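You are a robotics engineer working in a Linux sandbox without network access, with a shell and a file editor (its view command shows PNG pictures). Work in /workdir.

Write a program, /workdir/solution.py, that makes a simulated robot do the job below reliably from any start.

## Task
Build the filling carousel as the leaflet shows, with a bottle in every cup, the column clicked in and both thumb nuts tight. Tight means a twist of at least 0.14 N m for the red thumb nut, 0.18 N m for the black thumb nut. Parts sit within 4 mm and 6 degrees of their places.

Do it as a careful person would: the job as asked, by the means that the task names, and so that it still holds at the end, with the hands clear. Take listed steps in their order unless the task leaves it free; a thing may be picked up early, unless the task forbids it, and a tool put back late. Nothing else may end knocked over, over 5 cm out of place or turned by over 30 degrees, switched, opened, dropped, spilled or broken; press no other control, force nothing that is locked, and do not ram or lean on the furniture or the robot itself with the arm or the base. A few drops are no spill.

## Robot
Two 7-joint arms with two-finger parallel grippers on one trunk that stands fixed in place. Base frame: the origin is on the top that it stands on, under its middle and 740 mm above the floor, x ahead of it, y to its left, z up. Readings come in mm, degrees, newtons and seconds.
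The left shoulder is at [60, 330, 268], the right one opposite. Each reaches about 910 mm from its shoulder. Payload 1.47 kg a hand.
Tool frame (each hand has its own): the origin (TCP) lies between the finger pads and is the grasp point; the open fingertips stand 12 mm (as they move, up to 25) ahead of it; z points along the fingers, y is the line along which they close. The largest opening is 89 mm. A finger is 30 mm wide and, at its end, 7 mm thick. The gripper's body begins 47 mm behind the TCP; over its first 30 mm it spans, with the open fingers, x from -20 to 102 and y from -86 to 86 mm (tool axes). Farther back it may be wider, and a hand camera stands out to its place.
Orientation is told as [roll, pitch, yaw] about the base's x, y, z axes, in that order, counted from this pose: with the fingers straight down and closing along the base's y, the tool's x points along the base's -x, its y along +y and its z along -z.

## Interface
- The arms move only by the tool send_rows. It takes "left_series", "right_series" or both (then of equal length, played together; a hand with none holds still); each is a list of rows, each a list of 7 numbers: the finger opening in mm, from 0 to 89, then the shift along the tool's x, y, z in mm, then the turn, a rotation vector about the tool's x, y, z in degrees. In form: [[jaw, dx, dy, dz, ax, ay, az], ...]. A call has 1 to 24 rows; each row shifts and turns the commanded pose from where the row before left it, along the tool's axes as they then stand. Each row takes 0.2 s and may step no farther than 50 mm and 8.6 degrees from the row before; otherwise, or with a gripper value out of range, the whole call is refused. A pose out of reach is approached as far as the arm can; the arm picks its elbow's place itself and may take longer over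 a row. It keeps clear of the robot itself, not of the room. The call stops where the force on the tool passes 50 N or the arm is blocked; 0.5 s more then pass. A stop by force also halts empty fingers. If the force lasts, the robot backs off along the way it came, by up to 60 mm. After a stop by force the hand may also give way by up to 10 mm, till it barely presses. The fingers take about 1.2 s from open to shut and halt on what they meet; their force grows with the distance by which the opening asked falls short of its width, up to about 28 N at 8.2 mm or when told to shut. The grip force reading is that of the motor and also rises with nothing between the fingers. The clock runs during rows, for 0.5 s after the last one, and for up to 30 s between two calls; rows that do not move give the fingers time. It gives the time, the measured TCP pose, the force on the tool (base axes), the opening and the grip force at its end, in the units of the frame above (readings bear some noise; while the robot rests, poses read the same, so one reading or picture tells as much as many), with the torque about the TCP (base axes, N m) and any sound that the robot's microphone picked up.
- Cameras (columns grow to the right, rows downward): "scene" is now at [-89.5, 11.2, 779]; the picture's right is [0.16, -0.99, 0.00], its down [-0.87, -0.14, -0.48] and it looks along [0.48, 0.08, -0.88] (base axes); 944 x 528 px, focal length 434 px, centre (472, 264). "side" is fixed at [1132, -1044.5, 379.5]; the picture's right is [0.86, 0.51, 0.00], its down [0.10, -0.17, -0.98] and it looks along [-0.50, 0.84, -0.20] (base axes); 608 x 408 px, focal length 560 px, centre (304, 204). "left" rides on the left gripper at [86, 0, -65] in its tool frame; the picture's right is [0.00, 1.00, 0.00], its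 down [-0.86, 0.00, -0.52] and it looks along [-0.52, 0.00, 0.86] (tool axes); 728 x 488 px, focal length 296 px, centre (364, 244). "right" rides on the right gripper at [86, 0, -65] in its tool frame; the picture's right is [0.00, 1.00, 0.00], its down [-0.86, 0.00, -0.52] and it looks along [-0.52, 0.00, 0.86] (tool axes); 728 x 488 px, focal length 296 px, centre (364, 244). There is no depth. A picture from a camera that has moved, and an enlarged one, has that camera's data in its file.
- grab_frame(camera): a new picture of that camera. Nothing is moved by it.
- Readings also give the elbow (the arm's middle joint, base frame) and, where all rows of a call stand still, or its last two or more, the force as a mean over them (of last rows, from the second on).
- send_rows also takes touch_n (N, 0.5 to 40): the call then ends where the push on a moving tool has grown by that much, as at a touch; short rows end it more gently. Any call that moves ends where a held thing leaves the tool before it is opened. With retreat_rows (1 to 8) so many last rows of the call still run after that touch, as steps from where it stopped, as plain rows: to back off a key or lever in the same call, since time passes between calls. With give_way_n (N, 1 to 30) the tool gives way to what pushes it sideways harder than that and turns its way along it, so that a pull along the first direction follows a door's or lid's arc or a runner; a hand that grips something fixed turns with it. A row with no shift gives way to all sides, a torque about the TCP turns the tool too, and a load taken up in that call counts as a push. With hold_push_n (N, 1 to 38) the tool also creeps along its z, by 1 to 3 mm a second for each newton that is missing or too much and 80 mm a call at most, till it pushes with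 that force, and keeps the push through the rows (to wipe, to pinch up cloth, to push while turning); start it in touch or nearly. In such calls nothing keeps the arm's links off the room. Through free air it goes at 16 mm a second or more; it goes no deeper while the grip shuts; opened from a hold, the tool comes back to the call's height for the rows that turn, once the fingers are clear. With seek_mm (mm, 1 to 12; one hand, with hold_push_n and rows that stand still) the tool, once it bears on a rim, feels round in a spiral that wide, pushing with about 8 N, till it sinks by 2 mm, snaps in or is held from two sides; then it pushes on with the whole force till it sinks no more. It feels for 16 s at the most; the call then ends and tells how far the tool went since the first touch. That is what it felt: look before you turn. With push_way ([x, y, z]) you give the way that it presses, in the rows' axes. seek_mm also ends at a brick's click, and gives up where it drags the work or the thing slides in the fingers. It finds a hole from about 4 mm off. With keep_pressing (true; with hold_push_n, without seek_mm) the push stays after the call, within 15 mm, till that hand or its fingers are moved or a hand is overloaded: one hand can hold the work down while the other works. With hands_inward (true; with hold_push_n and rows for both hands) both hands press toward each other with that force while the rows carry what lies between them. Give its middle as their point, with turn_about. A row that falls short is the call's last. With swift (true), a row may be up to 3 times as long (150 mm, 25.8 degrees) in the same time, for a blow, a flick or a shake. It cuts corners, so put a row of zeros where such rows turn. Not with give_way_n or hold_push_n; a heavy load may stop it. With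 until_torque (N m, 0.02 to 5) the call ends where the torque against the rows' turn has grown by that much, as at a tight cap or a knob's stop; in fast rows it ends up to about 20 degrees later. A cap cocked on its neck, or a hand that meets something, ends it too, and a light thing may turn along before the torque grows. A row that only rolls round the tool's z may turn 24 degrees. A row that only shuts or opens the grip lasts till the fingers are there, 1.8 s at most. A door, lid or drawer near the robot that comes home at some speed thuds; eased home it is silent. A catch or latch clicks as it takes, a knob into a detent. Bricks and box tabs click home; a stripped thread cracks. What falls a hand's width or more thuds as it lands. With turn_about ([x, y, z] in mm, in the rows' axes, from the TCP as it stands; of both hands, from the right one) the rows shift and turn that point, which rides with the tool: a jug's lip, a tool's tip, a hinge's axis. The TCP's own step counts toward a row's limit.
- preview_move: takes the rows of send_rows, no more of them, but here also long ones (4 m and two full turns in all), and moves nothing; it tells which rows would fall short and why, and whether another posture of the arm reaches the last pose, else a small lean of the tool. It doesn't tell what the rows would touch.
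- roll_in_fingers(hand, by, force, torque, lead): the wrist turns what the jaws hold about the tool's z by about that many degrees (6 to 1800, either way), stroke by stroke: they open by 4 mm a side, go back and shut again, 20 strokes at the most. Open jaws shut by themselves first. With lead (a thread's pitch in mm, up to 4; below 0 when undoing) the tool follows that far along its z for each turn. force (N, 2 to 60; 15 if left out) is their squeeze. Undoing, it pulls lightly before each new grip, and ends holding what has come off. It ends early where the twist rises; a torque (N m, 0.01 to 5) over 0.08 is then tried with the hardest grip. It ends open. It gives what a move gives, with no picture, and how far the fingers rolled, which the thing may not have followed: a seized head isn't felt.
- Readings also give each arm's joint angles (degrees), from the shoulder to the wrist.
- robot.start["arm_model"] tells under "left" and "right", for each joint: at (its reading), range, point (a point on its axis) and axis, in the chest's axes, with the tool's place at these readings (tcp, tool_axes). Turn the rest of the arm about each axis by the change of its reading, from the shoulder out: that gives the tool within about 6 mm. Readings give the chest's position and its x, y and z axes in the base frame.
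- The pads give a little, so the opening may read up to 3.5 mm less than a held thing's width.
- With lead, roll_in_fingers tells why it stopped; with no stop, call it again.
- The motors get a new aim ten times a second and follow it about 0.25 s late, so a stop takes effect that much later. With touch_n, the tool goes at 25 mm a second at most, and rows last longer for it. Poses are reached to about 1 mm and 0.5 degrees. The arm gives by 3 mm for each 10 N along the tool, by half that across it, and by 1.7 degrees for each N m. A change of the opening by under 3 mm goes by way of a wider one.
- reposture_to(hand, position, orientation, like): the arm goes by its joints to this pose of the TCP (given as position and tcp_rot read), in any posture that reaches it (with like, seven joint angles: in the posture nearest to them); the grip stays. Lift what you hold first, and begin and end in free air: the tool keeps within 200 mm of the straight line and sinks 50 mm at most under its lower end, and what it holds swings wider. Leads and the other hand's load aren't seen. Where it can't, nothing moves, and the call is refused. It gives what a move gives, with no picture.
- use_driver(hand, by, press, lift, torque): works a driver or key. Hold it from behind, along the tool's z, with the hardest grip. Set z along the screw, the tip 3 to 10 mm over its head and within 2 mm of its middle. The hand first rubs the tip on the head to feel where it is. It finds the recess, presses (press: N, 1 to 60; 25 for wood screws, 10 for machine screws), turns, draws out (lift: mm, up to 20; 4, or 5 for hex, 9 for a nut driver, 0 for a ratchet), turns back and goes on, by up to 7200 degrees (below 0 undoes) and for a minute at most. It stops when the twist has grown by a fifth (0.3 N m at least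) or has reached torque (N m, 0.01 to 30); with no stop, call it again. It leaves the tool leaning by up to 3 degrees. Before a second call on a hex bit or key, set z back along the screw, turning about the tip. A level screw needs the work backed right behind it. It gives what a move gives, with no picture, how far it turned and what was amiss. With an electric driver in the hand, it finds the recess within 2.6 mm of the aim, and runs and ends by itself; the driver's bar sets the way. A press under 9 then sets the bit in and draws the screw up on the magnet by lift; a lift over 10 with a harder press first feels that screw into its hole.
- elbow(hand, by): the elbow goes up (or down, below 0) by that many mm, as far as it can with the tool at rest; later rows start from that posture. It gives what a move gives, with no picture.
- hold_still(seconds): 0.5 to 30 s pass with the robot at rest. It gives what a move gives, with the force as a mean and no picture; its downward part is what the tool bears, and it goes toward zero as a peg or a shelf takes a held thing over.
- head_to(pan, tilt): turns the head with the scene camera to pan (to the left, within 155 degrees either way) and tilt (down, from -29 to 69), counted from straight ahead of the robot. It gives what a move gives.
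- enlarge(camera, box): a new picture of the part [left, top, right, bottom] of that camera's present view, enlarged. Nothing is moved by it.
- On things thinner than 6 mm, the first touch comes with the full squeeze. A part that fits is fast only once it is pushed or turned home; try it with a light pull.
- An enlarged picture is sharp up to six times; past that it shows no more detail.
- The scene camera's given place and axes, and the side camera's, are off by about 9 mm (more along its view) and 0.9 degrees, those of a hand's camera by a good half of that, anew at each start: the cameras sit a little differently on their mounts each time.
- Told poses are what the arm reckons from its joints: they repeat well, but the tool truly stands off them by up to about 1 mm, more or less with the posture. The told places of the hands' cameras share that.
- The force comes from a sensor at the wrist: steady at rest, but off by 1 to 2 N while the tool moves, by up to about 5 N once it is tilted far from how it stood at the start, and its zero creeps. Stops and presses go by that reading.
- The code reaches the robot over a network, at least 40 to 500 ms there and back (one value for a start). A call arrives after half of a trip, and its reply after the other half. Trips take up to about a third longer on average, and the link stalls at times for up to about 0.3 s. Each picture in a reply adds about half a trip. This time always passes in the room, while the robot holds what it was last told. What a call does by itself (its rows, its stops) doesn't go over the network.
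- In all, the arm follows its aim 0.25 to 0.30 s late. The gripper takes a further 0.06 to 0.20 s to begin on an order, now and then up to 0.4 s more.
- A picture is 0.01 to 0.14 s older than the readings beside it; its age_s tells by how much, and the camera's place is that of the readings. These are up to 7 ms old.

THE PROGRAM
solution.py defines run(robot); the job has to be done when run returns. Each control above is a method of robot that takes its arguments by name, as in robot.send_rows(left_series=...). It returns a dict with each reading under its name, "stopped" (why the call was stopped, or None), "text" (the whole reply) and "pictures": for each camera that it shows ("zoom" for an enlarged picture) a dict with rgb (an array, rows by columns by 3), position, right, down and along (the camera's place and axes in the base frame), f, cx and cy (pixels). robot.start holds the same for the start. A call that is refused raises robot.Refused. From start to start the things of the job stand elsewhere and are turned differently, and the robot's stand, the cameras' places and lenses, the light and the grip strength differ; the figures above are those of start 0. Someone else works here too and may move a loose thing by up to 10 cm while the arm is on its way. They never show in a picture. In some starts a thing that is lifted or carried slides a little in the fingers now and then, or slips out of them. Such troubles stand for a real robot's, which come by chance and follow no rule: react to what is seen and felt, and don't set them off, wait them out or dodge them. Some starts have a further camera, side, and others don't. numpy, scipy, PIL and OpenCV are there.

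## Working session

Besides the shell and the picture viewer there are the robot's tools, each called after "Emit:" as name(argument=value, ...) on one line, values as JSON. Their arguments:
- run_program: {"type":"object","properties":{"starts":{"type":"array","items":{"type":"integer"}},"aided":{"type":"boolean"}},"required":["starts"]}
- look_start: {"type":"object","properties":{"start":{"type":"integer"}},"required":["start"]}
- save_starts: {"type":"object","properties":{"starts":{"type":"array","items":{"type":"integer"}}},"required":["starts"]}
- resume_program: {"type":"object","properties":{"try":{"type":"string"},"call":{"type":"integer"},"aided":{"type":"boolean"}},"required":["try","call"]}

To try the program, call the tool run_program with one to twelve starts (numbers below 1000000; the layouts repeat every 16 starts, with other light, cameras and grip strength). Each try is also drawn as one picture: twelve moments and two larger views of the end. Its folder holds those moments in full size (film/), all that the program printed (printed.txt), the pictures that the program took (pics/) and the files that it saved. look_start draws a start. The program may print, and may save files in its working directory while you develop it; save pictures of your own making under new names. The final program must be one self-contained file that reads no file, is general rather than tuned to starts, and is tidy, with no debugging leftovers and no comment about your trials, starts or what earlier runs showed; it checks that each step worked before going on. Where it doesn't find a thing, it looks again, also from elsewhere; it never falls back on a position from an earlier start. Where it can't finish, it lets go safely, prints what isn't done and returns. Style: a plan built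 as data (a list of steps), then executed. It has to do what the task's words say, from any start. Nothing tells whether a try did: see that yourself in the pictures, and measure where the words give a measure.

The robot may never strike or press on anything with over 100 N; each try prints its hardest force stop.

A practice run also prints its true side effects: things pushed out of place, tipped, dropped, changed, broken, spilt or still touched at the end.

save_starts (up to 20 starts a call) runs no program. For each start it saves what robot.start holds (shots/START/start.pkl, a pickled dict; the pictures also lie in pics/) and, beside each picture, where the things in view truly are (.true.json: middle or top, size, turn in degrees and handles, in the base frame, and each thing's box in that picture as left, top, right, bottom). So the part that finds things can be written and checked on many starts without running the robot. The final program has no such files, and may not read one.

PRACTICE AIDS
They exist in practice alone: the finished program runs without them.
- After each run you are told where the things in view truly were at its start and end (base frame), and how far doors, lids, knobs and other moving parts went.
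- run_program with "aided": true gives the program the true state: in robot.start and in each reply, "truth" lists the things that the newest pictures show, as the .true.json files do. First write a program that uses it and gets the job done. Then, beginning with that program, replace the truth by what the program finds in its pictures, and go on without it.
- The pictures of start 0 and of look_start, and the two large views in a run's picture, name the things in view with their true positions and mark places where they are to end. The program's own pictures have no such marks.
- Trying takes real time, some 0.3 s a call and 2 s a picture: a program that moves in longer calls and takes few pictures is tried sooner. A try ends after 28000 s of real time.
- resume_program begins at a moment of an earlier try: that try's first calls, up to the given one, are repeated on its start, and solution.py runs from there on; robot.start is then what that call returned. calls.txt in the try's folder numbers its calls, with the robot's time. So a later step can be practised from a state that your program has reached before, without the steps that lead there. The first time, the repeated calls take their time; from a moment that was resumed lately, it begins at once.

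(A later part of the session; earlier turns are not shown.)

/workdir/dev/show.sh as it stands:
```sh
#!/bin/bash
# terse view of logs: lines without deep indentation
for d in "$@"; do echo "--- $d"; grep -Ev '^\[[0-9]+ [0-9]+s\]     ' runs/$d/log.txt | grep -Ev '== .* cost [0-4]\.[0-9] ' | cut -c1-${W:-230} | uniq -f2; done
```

```bash
cd /workdir; W=220 dev/show.sh 027_start47 | head -90; W=220 dev/show.sh 027_start17 | head -90
```

```text
--- 027_start47
[55 68s] survey 24cpu [] [array([ 1.5,  5.7, -1.7,  0.1,  0.5,  0.3]), array([ 1.5, -7.7,  8.2, -0.3, -0.5, -0.3])]
[130 332s]    roll r torqu=0.17 | fingers rolled: 387.0 / strokes: 5 / stopped: the twist at the wrist rose to the torque asked for | F [-0.5 -0.8  0.2] w 42.0 at [387.2  21.4  78.1]
[134 337s]    tighten True [0.3, 0.01]
[274 493s] == bottle [211. 511.  40.] t0 left cost 6.5 w19.2 slant 30 tip [-1.5  3.7 70. ] 69cpu
[302 555s] == column [ 299. -246.   22.] t90 right cost 9.7 w16 slant 45 tip [ 4.   0.  62.5] 0cpu
[324 587s]    send r touch=6 | heard: snap / row 1 (right hand): TOUCH | F [-0.5 -0.3 -2.2] w 16.0 at [376.8 136.8  95.8]
[327 590s] == spacer tube [ 111. -218.   35.] t0 right None 1cpu
[329 596s] == spacer tube [ 111. -218.   35.] t0 left None 2cpu
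[331 613s]   SHORT preview_move right hand would fall short: row 1 (row 1: the arm would meet the robot's body; short by 33.0 mm and 6.0 degrees; no clear posture reaches the last pose from here; it does with the tool tu
[332 613s]   SHORT preview_move right hand would fall short: row 1 (row 1: the arm would meet the robot's body; short by 16.0 mm and 4.0 degrees; no clear posture reaches the last pose from here; it does with the tool tu
[333 613s]   SHORT preview_move right hand would fall short: row 1 (row 1: the arm would meet the robot's body; short by 33.0 mm and 6.0 degrees; no clear posture reaches the last pose from here; it does with the tool tu
[334 613s]   SHORT preview_move right hand would fall short: row 1 (row 1: the arm would meet the robot's body; short by 5.0 mm and 1.0 degrees; no clear posture reaches the last pose from here; it does with the tool tur
[335 613s]   SHORT preview_move right hand would fall short: row 1 (row 1: the arm would meet the robot's body; short by 20.0 mm and 5.0 degrees; no clear posture reaches the last pose from here; it does with the tool tu
[336 613s]   SHORT preview_move right hand would fall short: row 1 (row 1: the arm would meet the robot's body; short by 33.0 mm and 6.0 degrees; no clear posture reaches the last pose from here; it does with the tool tu
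[337 613s]   SHORT preview_move right hand would fall short: row 1 (row 1: the arm would meet the robot's body; short by 28.0 mm and 5.0 degrees; no clear posture reaches the last pose from here; it does with the tool tu
[338 613s]   SHORT preview_move right hand would fall short: row 1 (row 1: the arm would meet the robot's body; short by 5.0 mm and 1.0 degrees; no clear posture reaches the last pose from here; it does with the tool tur
[340 613s]   SHORT preview_move right hand would fall short: row 1 (row 1: the arm would meet the robot's body; short by 33.0 mm and 6.0 degrees; no clear posture reaches the last pose from here; it does with the tool tu
[341 613s]   SHORT preview_move right hand would fall short: row 1 (row 1: the arm would meet the robot's body; short by 5.0 mm and 1.0 degrees; no clear posture reaches the last pose from here; it does with the tool tur
[342 613s]   SHORT preview_move right hand would fall short: row 1 (row 1: the arm would meet the robot's body; short by 28.0 mm and 5.0 degrees; no clear posture reaches the last pose from here; it does with the tool tu
[343 613s]   SHORT preview_move right hand would fall short: row 1 (row 1: the arm would meet the robot's body; short by 16.0 mm and 3.0 degrees; no clear posture reaches the last pose from here; it does with the tool tu
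[344 613s] == spacer tube [ 111. -218.   35.] t0 right None 21cpu
[344 613s] == spacer tube [ 111. -218.   35.] t0 left None 33cpu
[345 613s]   SHORT preview_move right hand would fall short: row 1 (row 1: the arm would meet the robot's body; short by 33.0 mm and 6.0 degrees; no clear posture reaches the last pose from here; it does with the tool tu
[346 613s]   SHORT preview_move right hand would fall short: row 1 (row 1: the arm would meet the robot's body; short by 16.0 mm and 4.0 degrees; no clear posture reaches the last pose from here; it does with the tool tu
[347 613s]   SHORT preview_move right hand would fall short: row 1 (row 1: the arm would meet the robot's body; short by 33.0 mm and 6.0 degrees; no clear posture reaches the last pose from here; it does with the tool tu
[348 613s]   SHORT preview_move right hand would fall short: row 1 (row 1: the arm would meet the robot's body; short by 5.0 mm and 1.0 degrees; no clear posture reaches the last pose from here; it does with the tool tur
[350 613s]   SHORT preview_move right hand would fall short: row 1 (row 1: the arm would meet the robot's body; short by 28.0 mm and 5.0 degrees; no clear posture reaches the last pose from here; it does with the tool tu
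[351 613s]   SHORT preview_move right hand would fall short: row 1 (row 1: the arm would meet the robot's body; short by 16.0 mm and 3.0 degrees; no clear posture reaches the last pose from here; it does with the tool tu
[351 613s] == spacer tube [ 111. -218.   35.] t0 right None 9cpu
[351 613s] == spacer tube [ 111. -218.   35.] t0 left None 15cpu
[351 613s] spacer tube: neither hand can take the spacer tube
[370 692s] stock 1cpu gone [] new [('spacer tube', [111.0, -217.0, 35.0], 0)] missing []
[370 692s] == spacer tube [ 111. -217.   35.] t0 right None 1cpu
[372 699s] == spacer tube [ 111. -217.   35.] t0 left None 3cpu
[374 716s]   SHORT preview_move right hand would fall short: row 1 (row 1: the arm would meet the robot's body; short by 33.0 mm and 6.0 degrees; no clear posture reaches the last pose from here; it does with the tool tu
[375 716s]   SHORT preview_move right hand would fall short: row 1 (row 1: the arm would meet the robot's body; short by 16.0 mm and 4.0 degrees; no clear posture reaches the last pose from here; it does with the tool tu
[376 716s]   SHORT preview_move right hand would fall short: row 1 (row 1: the arm would meet the robot's body; short by 33.0 mm and 6.0 degrees; no clear posture reaches the last pose from here; it does with the tool tu
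[377 716s]   SHORT preview_move right hand would fall short: row 1 (row 1: the arm would meet the robot's body; short by 5.0 mm and 1.0 degrees; no clear posture reaches the last pose from here; it does with the tool tur
[378 716s]   SHORT preview_move right hand would fall short: row 1 (row 1: the arm would meet the robot's body; short by 20.0 mm and 5.0 degrees; no clear posture reaches the last pose from here; it does with the tool tu
[379 716s]   SHORT preview_move right hand would fall short: row 1 (row 1: the arm would meet the robot's body; short by 33.0 mm and 6.0 degrees; no clear posture reaches the last pose from here; it does with the tool tu
[380 716s]   SHORT preview_move right hand would fall short: row 1 (row 1: the arm would meet the robot's body; short by 27.0 mm and 5.0 degrees; no clear posture reaches the last pose from here; it does with the tool tu
[381 716s]   SHORT preview_move right hand would fall short: row 1 (row 1: the arm would meet the robot's body; short by 5.0 mm and 1.0 degrees; no clear posture reaches the last pose from here; it does with the tool tur
[383 716s]   SHORT preview_move right hand would fall short: row 1 (row 1: the arm would meet the robot's body; short by 33.0 mm and 6.0 degrees; no clear posture reaches the last pose from here; it does with the tool tu
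[384 716s]   SHORT preview_move right hand would fall short: row 1 (row 1: the arm would meet the robot's body; short by 5.0 mm and 1.0 degrees; no clear posture reaches the last pose from here; it does with the tool tur
[385 716s]   SHORT preview_move right hand would fall short: row 1 (row 1: the arm would meet the robot's body; short by 27.0 mm and 5.0 degrees; no clear posture reaches the last pose from here; it does with the tool tu
[386 716s]   SHORT preview_move right hand would fall short: row 1 (row 1: the arm would meet the robot's body; short by 15.0 mm and 3.0 degrees; no clear posture reaches the last pose from here; it does with the tool tu
[387 716s] == spacer tube [ 111. -217.   35.] t0 right None 20cpu
[387 716s] == spacer tube [ 111. -217.   35.] t0 left None 34cpu
[388 716s]   SHORT preview_move right hand would fall short: row 1 (row 1: the arm would meet the robot's body; short by 33.0 mm and 6.0 degrees; no clear posture reaches the last pose from here; it does with the tool tu
[389 716s]   SHORT preview_move right hand would fall short: row 1 (row 1: the arm would meet the robot's body; short by 16.0 mm and 4.0 degrees; no clear posture reaches the last pose from here; it does with the tool tu
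[390 716s]   SHORT preview_move right hand would fall short: row 1 (row 1: the arm would meet the robot's body; short by 33.0 mm and 6.0 degrees; no clear posture reaches the last pose from here; it does with the tool tu
[391 716s]   SHORT preview_move right hand would fall short: row 1 (row 1: the arm would meet the robot's body; short by 5.0 mm and 1.0 degrees; no clear posture reaches the last pose from here; it does with the tool tur
[393 716s]   SHORT preview_move right hand would fall short: row 1 (row 1: the arm would meet the robot's body; short by 27.0 mm and 5.0 degrees; no clear posture reaches the last pose from here; it does with the tool tu
[394 716s]   SHORT preview_move right hand would fall short: row 1 (row 1: the arm would meet the robot's body; short by 15.0 mm and 3.0 degrees; no clear posture reaches the last pose from here; it does with the tool tu
[394 716s] == spacer tube [ 111. -217.   35.] t0 right None 8cpu
[394 716s] == spacer tube [ 111. -217.   35.] t0 left None 13cpu
[394 716s] spacer tube: neither hand can take the spacer tube
[413 792s] stock 1cpu gone [] new [('spacer tube', [111.0, -217.0, 35.0], 0)] missing []
[413 792s] == spacer tube [ 111. -217.   35.] t0 right None 1cpu
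[415 800s] == spacer tube [ 111. -217.   35.] t0 left None 2cpu
[417 814s]   SHORT preview_move right hand would fall short: row 1 (row 1: the arm would meet the robot's body; short by 31.0 mm and 5.0 degrees; no clear posture reaches the last pose from here; it does with the tool tu
[418 814s]   SHORT preview_move right hand would fall short: row 1 (row 1: the arm would meet the robot's body; short by 15.0 mm and 4.0 degrees; no clear posture reaches the last pose from here; it does with the tool tu
[419 814s]   SHORT preview_move right hand would fall short: row 1 (row 1: the arm would meet the robot's body; short by 31.0 mm and 6.0 degrees; no clear posture reaches the last pose from here; it does with the tool tu
[420 814s]   SHORT preview_move right hand would fall short: row 1 (row 1: the arm would meet the robot's body; short by 5.0 mm and 1.0 degrees; no clear posture reaches the last pose from here; it does with the tool tur
[421 814s]   SHORT preview_move right hand would fall short: row 1 (row 1: the arm would meet the robot's body; short by 15.0 mm and 4.0 degrees; no clear posture reaches the last pose from here; it does with the tool tu
[422 814s]   SHORT preview_move right hand would fall short: row 1 (row 1: the arm would meet the robot's body; short by 31.0 mm and 5.0 degrees; no clear posture reaches the last pose from here; it does with the tool tu
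[423 814s]   SHORT preview_move right hand would fall short: row 1 (row 1: the arm would meet the robot's body; short by 27.0 mm and 5.0 degrees; no clear posture reaches the last pose from here; it does with the tool tu
[424 814s]   SHORT preview_move right hand would fall short: row 1 (row 1: the arm would meet the robot's body; short by 4.0 mm and 1.0 degrees; no clear posture reaches the last pose from here; it does with the tool tur
[425 814s]   SHORT preview_move right hand would fall short: row 1 (row 1: the arm would meet the robot's body; short by 5.0 mm and 1.0 degrees; no clear posture reaches the last pose from here; it does with the tool tur
[426 814s]   SHORT preview_move right hand would fall short: row 1 (row 1: the arm would meet the robot's body; short by 31.0 mm and 6.0 degrees; no clear posture reaches the last pose from here; it does with the tool tu
[427 814s]   SHORT preview_move right hand would fall short: row 1 (row 1: the arm would meet the robot's body; short by 4.0 mm and 1.0 degrees; no clear posture reaches the last pose from here; it does with the tool tur
[428 814s]   SHORT preview_move right hand would fall short: row 1 (row 1: the arm would meet the robot's body; short by 27.0 mm and 5.0 degrees; no clear posture reaches the last pose from here; it does with the tool tu
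[429 814s]   SHORT preview_move right hand would fall short: row 1 (row 1: the arm would meet the robot's body; short by 14.0 mm and 3.0 degrees; no clear posture reaches the last pose from here; it does with the tool tu
[430 814s] == spacer tube [ 111. -217.   35.] t0 right None 18cpu
[430 814s] == spacer tube [ 111. -217.   35.] t0 left None 27cpu
[431 814s]   SHORT preview_move right hand would fall short: row 1 (row 1: the arm would meet the robot's body; short by 15.0 mm and 4.0 degrees; no clear posture reaches the last pose from here; it does with the tool tu
[432 814s]   SHORT preview_move right hand would fall short: row 1 (row 1: the arm would meet the robot's body; short by 31.0 mm and 5.0 degrees; no clear posture reaches the last pose from here; it does with the tool tu
[433 814s]   SHORT preview_move right hand would fall short: row 1 (row 1: the arm would meet the robot's body; short by 31.0 mm and 6.0 degrees; no clear posture reaches the last pose from here; it does with the tool tu
[434 814s]   SHORT preview_move right hand would fall short: row 1 (row 1: the arm would meet the robot's body; short by 5.0 mm and 1.0 degrees; no clear posture reaches the last pose from here; it does with the tool tur
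[435 814s]   SHORT preview_move right hand would fall short: row 1 (row 1: the arm would meet the robot's body; short by 27.0 mm and 5.0 degrees; no clear posture reaches the last pose from here; it does with the tool tu
[436 814s]   SHORT preview_move right hand would fall short: row 1 (row 1: the arm would meet the robot's body; short by 4.0 mm and 1.0 degrees; no clear posture reaches the last pose from here; it does with the tool tur
[437 814s]   SHORT preview_move right hand would fall short: row 1 (row 1: the arm would meet the robot's body; short by 14.0 mm and 3.0 degrees; no clear posture reaches the last pose from here; it does with the tool tu
[437 814s] == spacer tube [ 111. -217.   35.] t0 right None 7cpu
[437 814s] == spacer tube [ 111. -217.   35.] t0 left None 12cpu
[437 814s] spacer tube: neither hand can take the spacer tube
[456 889s] stock 1cpu gone [] new [('spacer tube', [111.0, -217.0, 35.0], 0)] missing []
[456 889s] == spacer tube [ 111. -217.   35.] t0 right None 1cpu
[458 896s] == spacer tube [ 111. -217.   35.] t0 left None 2cpu
[460 910s]   SHORT preview_move right hand would fall short: row 1 (row 1: the arm would meet the robot's body; short by 33.0 mm and 6.0 degrees; no clear posture reaches the last pose from here; it does with the tool tu
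--- 027_start17
[55 72s] survey 44cpu ['bottle'] [array([ 1.8,  3.9, -2. ,  0. ,  0.5,  0.2]), array([-0.4, -3.4, -2.6, -0.3, -0.1, -0. ])]
[96 157s]  SLID turntable [-0.3 -0.7  3.1  0.1  0.   1.3] w 29.7  g [-0. -0.  1.] 0.78 0.77
[96 157s] turntable: the turntable has slid in the fingers
[99 164s]  SLID turntable [-1.  -0.4  1.3 -0.1 -0.1  0.1] w 29.7  g [ 0. -0.  1.] 0.80 0.77
[107 174s] == red thumb nut [ 199. -334.    8.] t0 right None 0cpu
[110 178s] == red thumb nut [ 199. -334.    8.] t0 left cost 5.7 w27.3 slant 0 tip [-0.  -0.   5.5] 1cpu
[117 186s] red thumb nut: the red thumb nut is not where it was
[143 219s] stock 28cpu gone [] new [('red thumb nut', [115.0, -302.0, 8.0], 0)] missing ['bottle']
[143 219s] == red thumb nut [ 115. -302.    8.] t0 right None 0cpu
[145 252s] == red thumb nut [ 115. -302.    8.] t0 left None 0cpu
[147 267s]   SHORT preview_move right hand would fall short: row 1 (row 1: the arm would meet the robot's body; short by 80.0 mm and 17.0 degrees; no clear posture reaches the last pose from here)
[147 267s] == red thumb nut [ 115. -302.    8.] t0 right None 13cpu
[147 267s] == red thumb nut [ 115. -302.    8.] t0 left None 22cpu
[148 267s]   SHORT preview_move right hand would fall short: row 1 (row 1: the arm would meet the robot's body; short by 80.0 mm and 17.0 degrees; no clear posture reaches the last pose from here)
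[148 267s] == red thumb nut [ 115. -302.    8.] t0 right None 14cpu
[148 267s] == red thumb nut [ 115. -302.    8.] t0 left None 22cpu
[149 267s]   SHORT preview_move right hand would fall short: row 1 (row 1: the arm would meet the robot's body; short by 80.0 mm and 17.0 degrees; no clear posture reaches the last pose from here)
[149 267s] == red thumb nut [ 115. -302.    8.] t0 right None 14cpu
[149 267s] == red thumb nut [ 115. -302.    8.] t0 left None 22cpu
[150 267s]   SHORT preview_move right hand would fall short: row 1 (row 1: the arm would meet the robot's body; short by 80.0 mm and 17.0 degrees; no clear posture reaches the last pose from here)
[150 267s] == red thumb nut [ 115. -302.    8.] t0 right None 14cpu
[150 267s] == red thumb nut [ 115. -302.    8.] t0 left None 23cpu
[151 267s]   SHORT preview_move right hand would fall short: row 1 (row 1: the arm would meet the robot's body; short by 80.0 mm and 17.0 degrees; no clear posture reaches the last pose from here)
[151 267s] == red thumb nut [ 115. -302.    8.] t0 right None 10cpu
[151 267s] == red thumb nut [ 115. -302.    8.] t0 left None 15cpu
[152 267s]   SHORT preview_move right hand would fall short: row 1 (row 1: the arm would meet the robot's body; short by 80.0 mm and 17.0 degrees; no clear posture reaches the last pose from here)
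[152 267s] == red thumb nut [ 115. -302.    8.] t0 right None 10cpu
[152 267s] == red thumb nut [ 115. -302.    8.] t0 left None 14cpu
[152 267s] == red thumb nut [ 115. -302.    8.] t0 right None 0cpu
[152 267s] == red thumb nut [ 115. -302.    8.] t0 left None 0cpu
[152 267s] red thumb nut: neither hand can take the red thumb nut
[172 460s]    repo r  | the right upper arm leant on something, up to 107 N / hardest press of base, trunk or arm so far: 104 N / stops so far: 1 / stopped (right hand): the arm was blocked (upper arm on something outsid
[172 460s] stock 23cpu gone [] new [('red thumb nut', [115.0, -302.0, 8.0], 0), ('bottle', [256.0, -215.0, 29.0], 151)] missing []
[172 460s] == red thumb nut [ 115. -302.    8.] t0 right None 0cpu
[174 488s] == red thumb nut [ 115. -302.    8.] t0 left None 0cpu
[176 504s]   SHORT preview_move right hand would fall short: row 1 (row 1: the arm would meet the robot's body; short by 82.0 mm and 16.0 degrees; no clear posture reaches the last pose from here)
[177 504s]   SHORT preview_move right hand would fall short: row 1 (row 1: the arm would meet the robot's body; short by 81.0 mm and 17.0 degrees; no clear posture reaches the last pose from here)
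[177 504s] == red thumb nut [ 115. -302.    8.] t0 right None 15cpu
[177 504s] == red thumb nut [ 115. -302.    8.] t0 left None 23cpu
[178 504s]   SHORT preview_move right hand would fall short: row 1 (row 1: the arm would meet the robot's body; short by 82.0 mm and 16.0 degrees; no clear posture reaches the last pose from here)
[179 504s]   SHORT preview_move right hand would fall short: row 1 (row 1: the arm would meet the robot's body; short by 81.0 mm and 17.0 degrees; no clear posture reaches the last pose from here)
[179 504s] == red thumb nut [ 115. -302.    8.] t0 right None 15cpu
[179 504s] == red thumb nut [ 115. -302.    8.] t0 left None 24cpu
[180 504s]   SHORT preview_move right hand would fall short: row 1 (row 1: the arm would meet the robot's body; short by 82.0 mm and 16.0 degrees; no clear posture reaches the last pose from here)
[181 504s]   SHORT preview_move right hand would fall short: row 1 (row 1: the arm would meet the robot's body; short by 81.0 mm and 17.0 degrees; no clear posture reaches the last pose from here)
[181 504s] == red thumb nut [ 115. -302.    8.] t0 right None 16cpu
[181 504s] == red thumb nut [ 115. -302.    8.] t0 left None 25cpu
[182 504s]   SHORT preview_move right hand would fall short: row 1 (row 1: the arm would meet the robot's body; short by 82.0 mm and 16.0 degrees; no clear posture reaches the last pose from here)
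[183 504s]   SHORT preview_move right hand would fall short: row 1 (row 1: the arm would meet the robot's body; short by 81.0 mm and 17.0 degrees; no clear posture reaches the last pose from here)
[183 504s] == red thumb nut [ 115. -302.    8.] t0 right None 16cpu
[183 504s] == red thumb nut [ 115. -302.    8.] t0 left None 25cpu
[184 504s]   SHORT preview_move right hand would fall short: row 1 (row 1: the arm would meet the robot's body; short by 82.0 mm and 16.0 degrees; no clear posture reaches the last pose from here)
[185 504s]   SHORT preview_move right hand would fall short: row 1 (row 1: the arm would meet the robot's body; short by 81.0 mm and 17.0 degrees; no clear posture reaches the last pose from here)
[185 504s] == red thumb nut [ 115. -302.    8.] t0 right None 11cpu
[185 504s] == red thumb nut [ 115. -302.    8.] t0 left None 16cpu
[186 504s]   SHORT preview_move right hand would fall short: row 1 (row 1: the arm would meet the robot's body; short by 82.0 mm and 16.0 degrees; no clear posture reaches the last pose from here)
[187 504s]   SHORT preview_move right hand would fall short: row 1 (row 1: the arm would meet the robot's body; short by 81.0 mm and 17.0 degrees; no clear posture reaches the last pose from here)
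[187 504s] == red thumb nut [ 115. -302.    8.] t0 right None 10cpu
[187 504s] == red thumb nut [ 115. -302.    8.] t0 left None 15cpu
[187 504s] == red thumb nut [ 115. -302.    8.] t0 right None 0cpu
[187 504s] == red thumb nut [ 115. -302.    8.] t0 left None 0cpu
[187 504s] red thumb nut: neither hand can take the red thumb nut
[207 706s]    repo r  | the right upper arm leant on something, up to 104 N / hardest press of base, trunk or arm so far: 104 N / stops so far: 2 / stopped (right hand): the arm was blocked (upper arm on something outsid
[207 706s] stock 23cpu gone ['bottle'] new [('red thumb nut', [115.0, -302.0, 8.0], 0)] missing ['bottle']
[207 706s] == red thumb nut [ 115. -302.    8.] t0 right None 0cpu
[209 734s] == red thumb nut [ 115. -302.    8.] t0 left None 0cpu
[211 748s]   SHORT preview_move right hand would fall short: row 1 (row 1: the arm would meet the robot's body; short by 82.0 mm and 17.0 degrees; no clear posture reaches the last pose from here)
[212 748s]   SHORT preview_move right hand would fall short: row 1 (row 1: the arm would meet the robot's body; short by 81.0 mm and 17.0 degrees; no clear posture reaches the last pose from here)
[212 748s] == red thumb nut [ 115. -302.    8.] t0 right None 12cpu
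[212 748s] == red thumb nut [ 115. -302.    8.] t0 left None 18cpu
[213 748s]   SHORT preview_move right hand would fall short: row 1 (row 1: the arm would meet the robot's body; short by 82.0 mm and 17.0 degrees; no clear posture reaches the last pose from here)
[214 748s]   SHORT preview_move right hand would fall short: row 1 (row 1: the arm would meet the robot's body; short by 81.0 mm and 17.0 degrees; no clear posture reaches the last pose from here)
[214 748s] == red thumb nut [ 115. -302.    8.] t0 right None 12cpu
[214 748s] == red thumb nut [ 115. -302.    8.] t0 left None 20cpu
[215 748s]   SHORT preview_move right hand would fall short: row 1 (row 1: the arm would meet the robot's body; short by 82.0 mm and 17.0 degrees; no clear posture reaches the last pose from here)
[216 748s]   SHORT preview_move right hand would fall short: row 1 (row 1: the arm would meet the robot's body; short by 81.0 mm and 17.0 degrees; no clear posture reaches the last pose from here)
[216 748s] == red thumb nut [ 115. -302.    8.] t0 right None 12cpu
[216 748s] == red thumb nut [ 115. -302.    8.] t0 left None 20cpu
[217 748s]   SHORT preview_move right hand would fall short: row 1 (row 1: the arm would meet the robot's body; short by 82.0 mm and 17.0 degrees; no clear posture reaches the last pose from here)
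[218 748s]   SHORT preview_move right hand would fall short: row 1 (row 1: the arm would meet the robot's body; short by 81.0 mm and 17.0 degrees; no clear posture reaches the last pose from here)
[218 748s] == red thumb nut [ 115. -302.    8.] t0 right None 13cpu
[218 748s] == red thumb nut [ 115. -302.    8.] t0 left None 21cpu
[219 748s]   SHORT preview_move right hand would fall short: row 1 (row 1: the arm would meet the robot's body; short by 82.0 mm and 17.0 degrees; no clear posture reaches the last pose from here)
[220 748s]   SHORT preview_move right hand would fall short: row 1 (row 1: the arm would meet the robot's body; short by 81.0 mm and 17.0 degrees; no clear posture reaches the last pose from here)
[220 748s] == red thumb nut [ 115. -302.    8.] t0 right None 9cpu
[220 748s] == red thumb nut [ 115. -302.    8.] t0 left None 13cpu
[221 748s]   SHORT preview_move right hand would fall short: row 1 (row 1: the arm would meet the robot's body; short by 82.0 mm and 17.0 degrees; no clear posture reaches the last pose from here)
[222 748s]   SHORT preview_move right hand would fall short: row 1 (row 1: the arm would meet the robot's body; short by 81.0 mm and 17.0 degrees; no clear posture reaches the last pose from here)
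[222 748s] == red thumb nut [ 115. -302.    8.] t0 right None 8cpu
```

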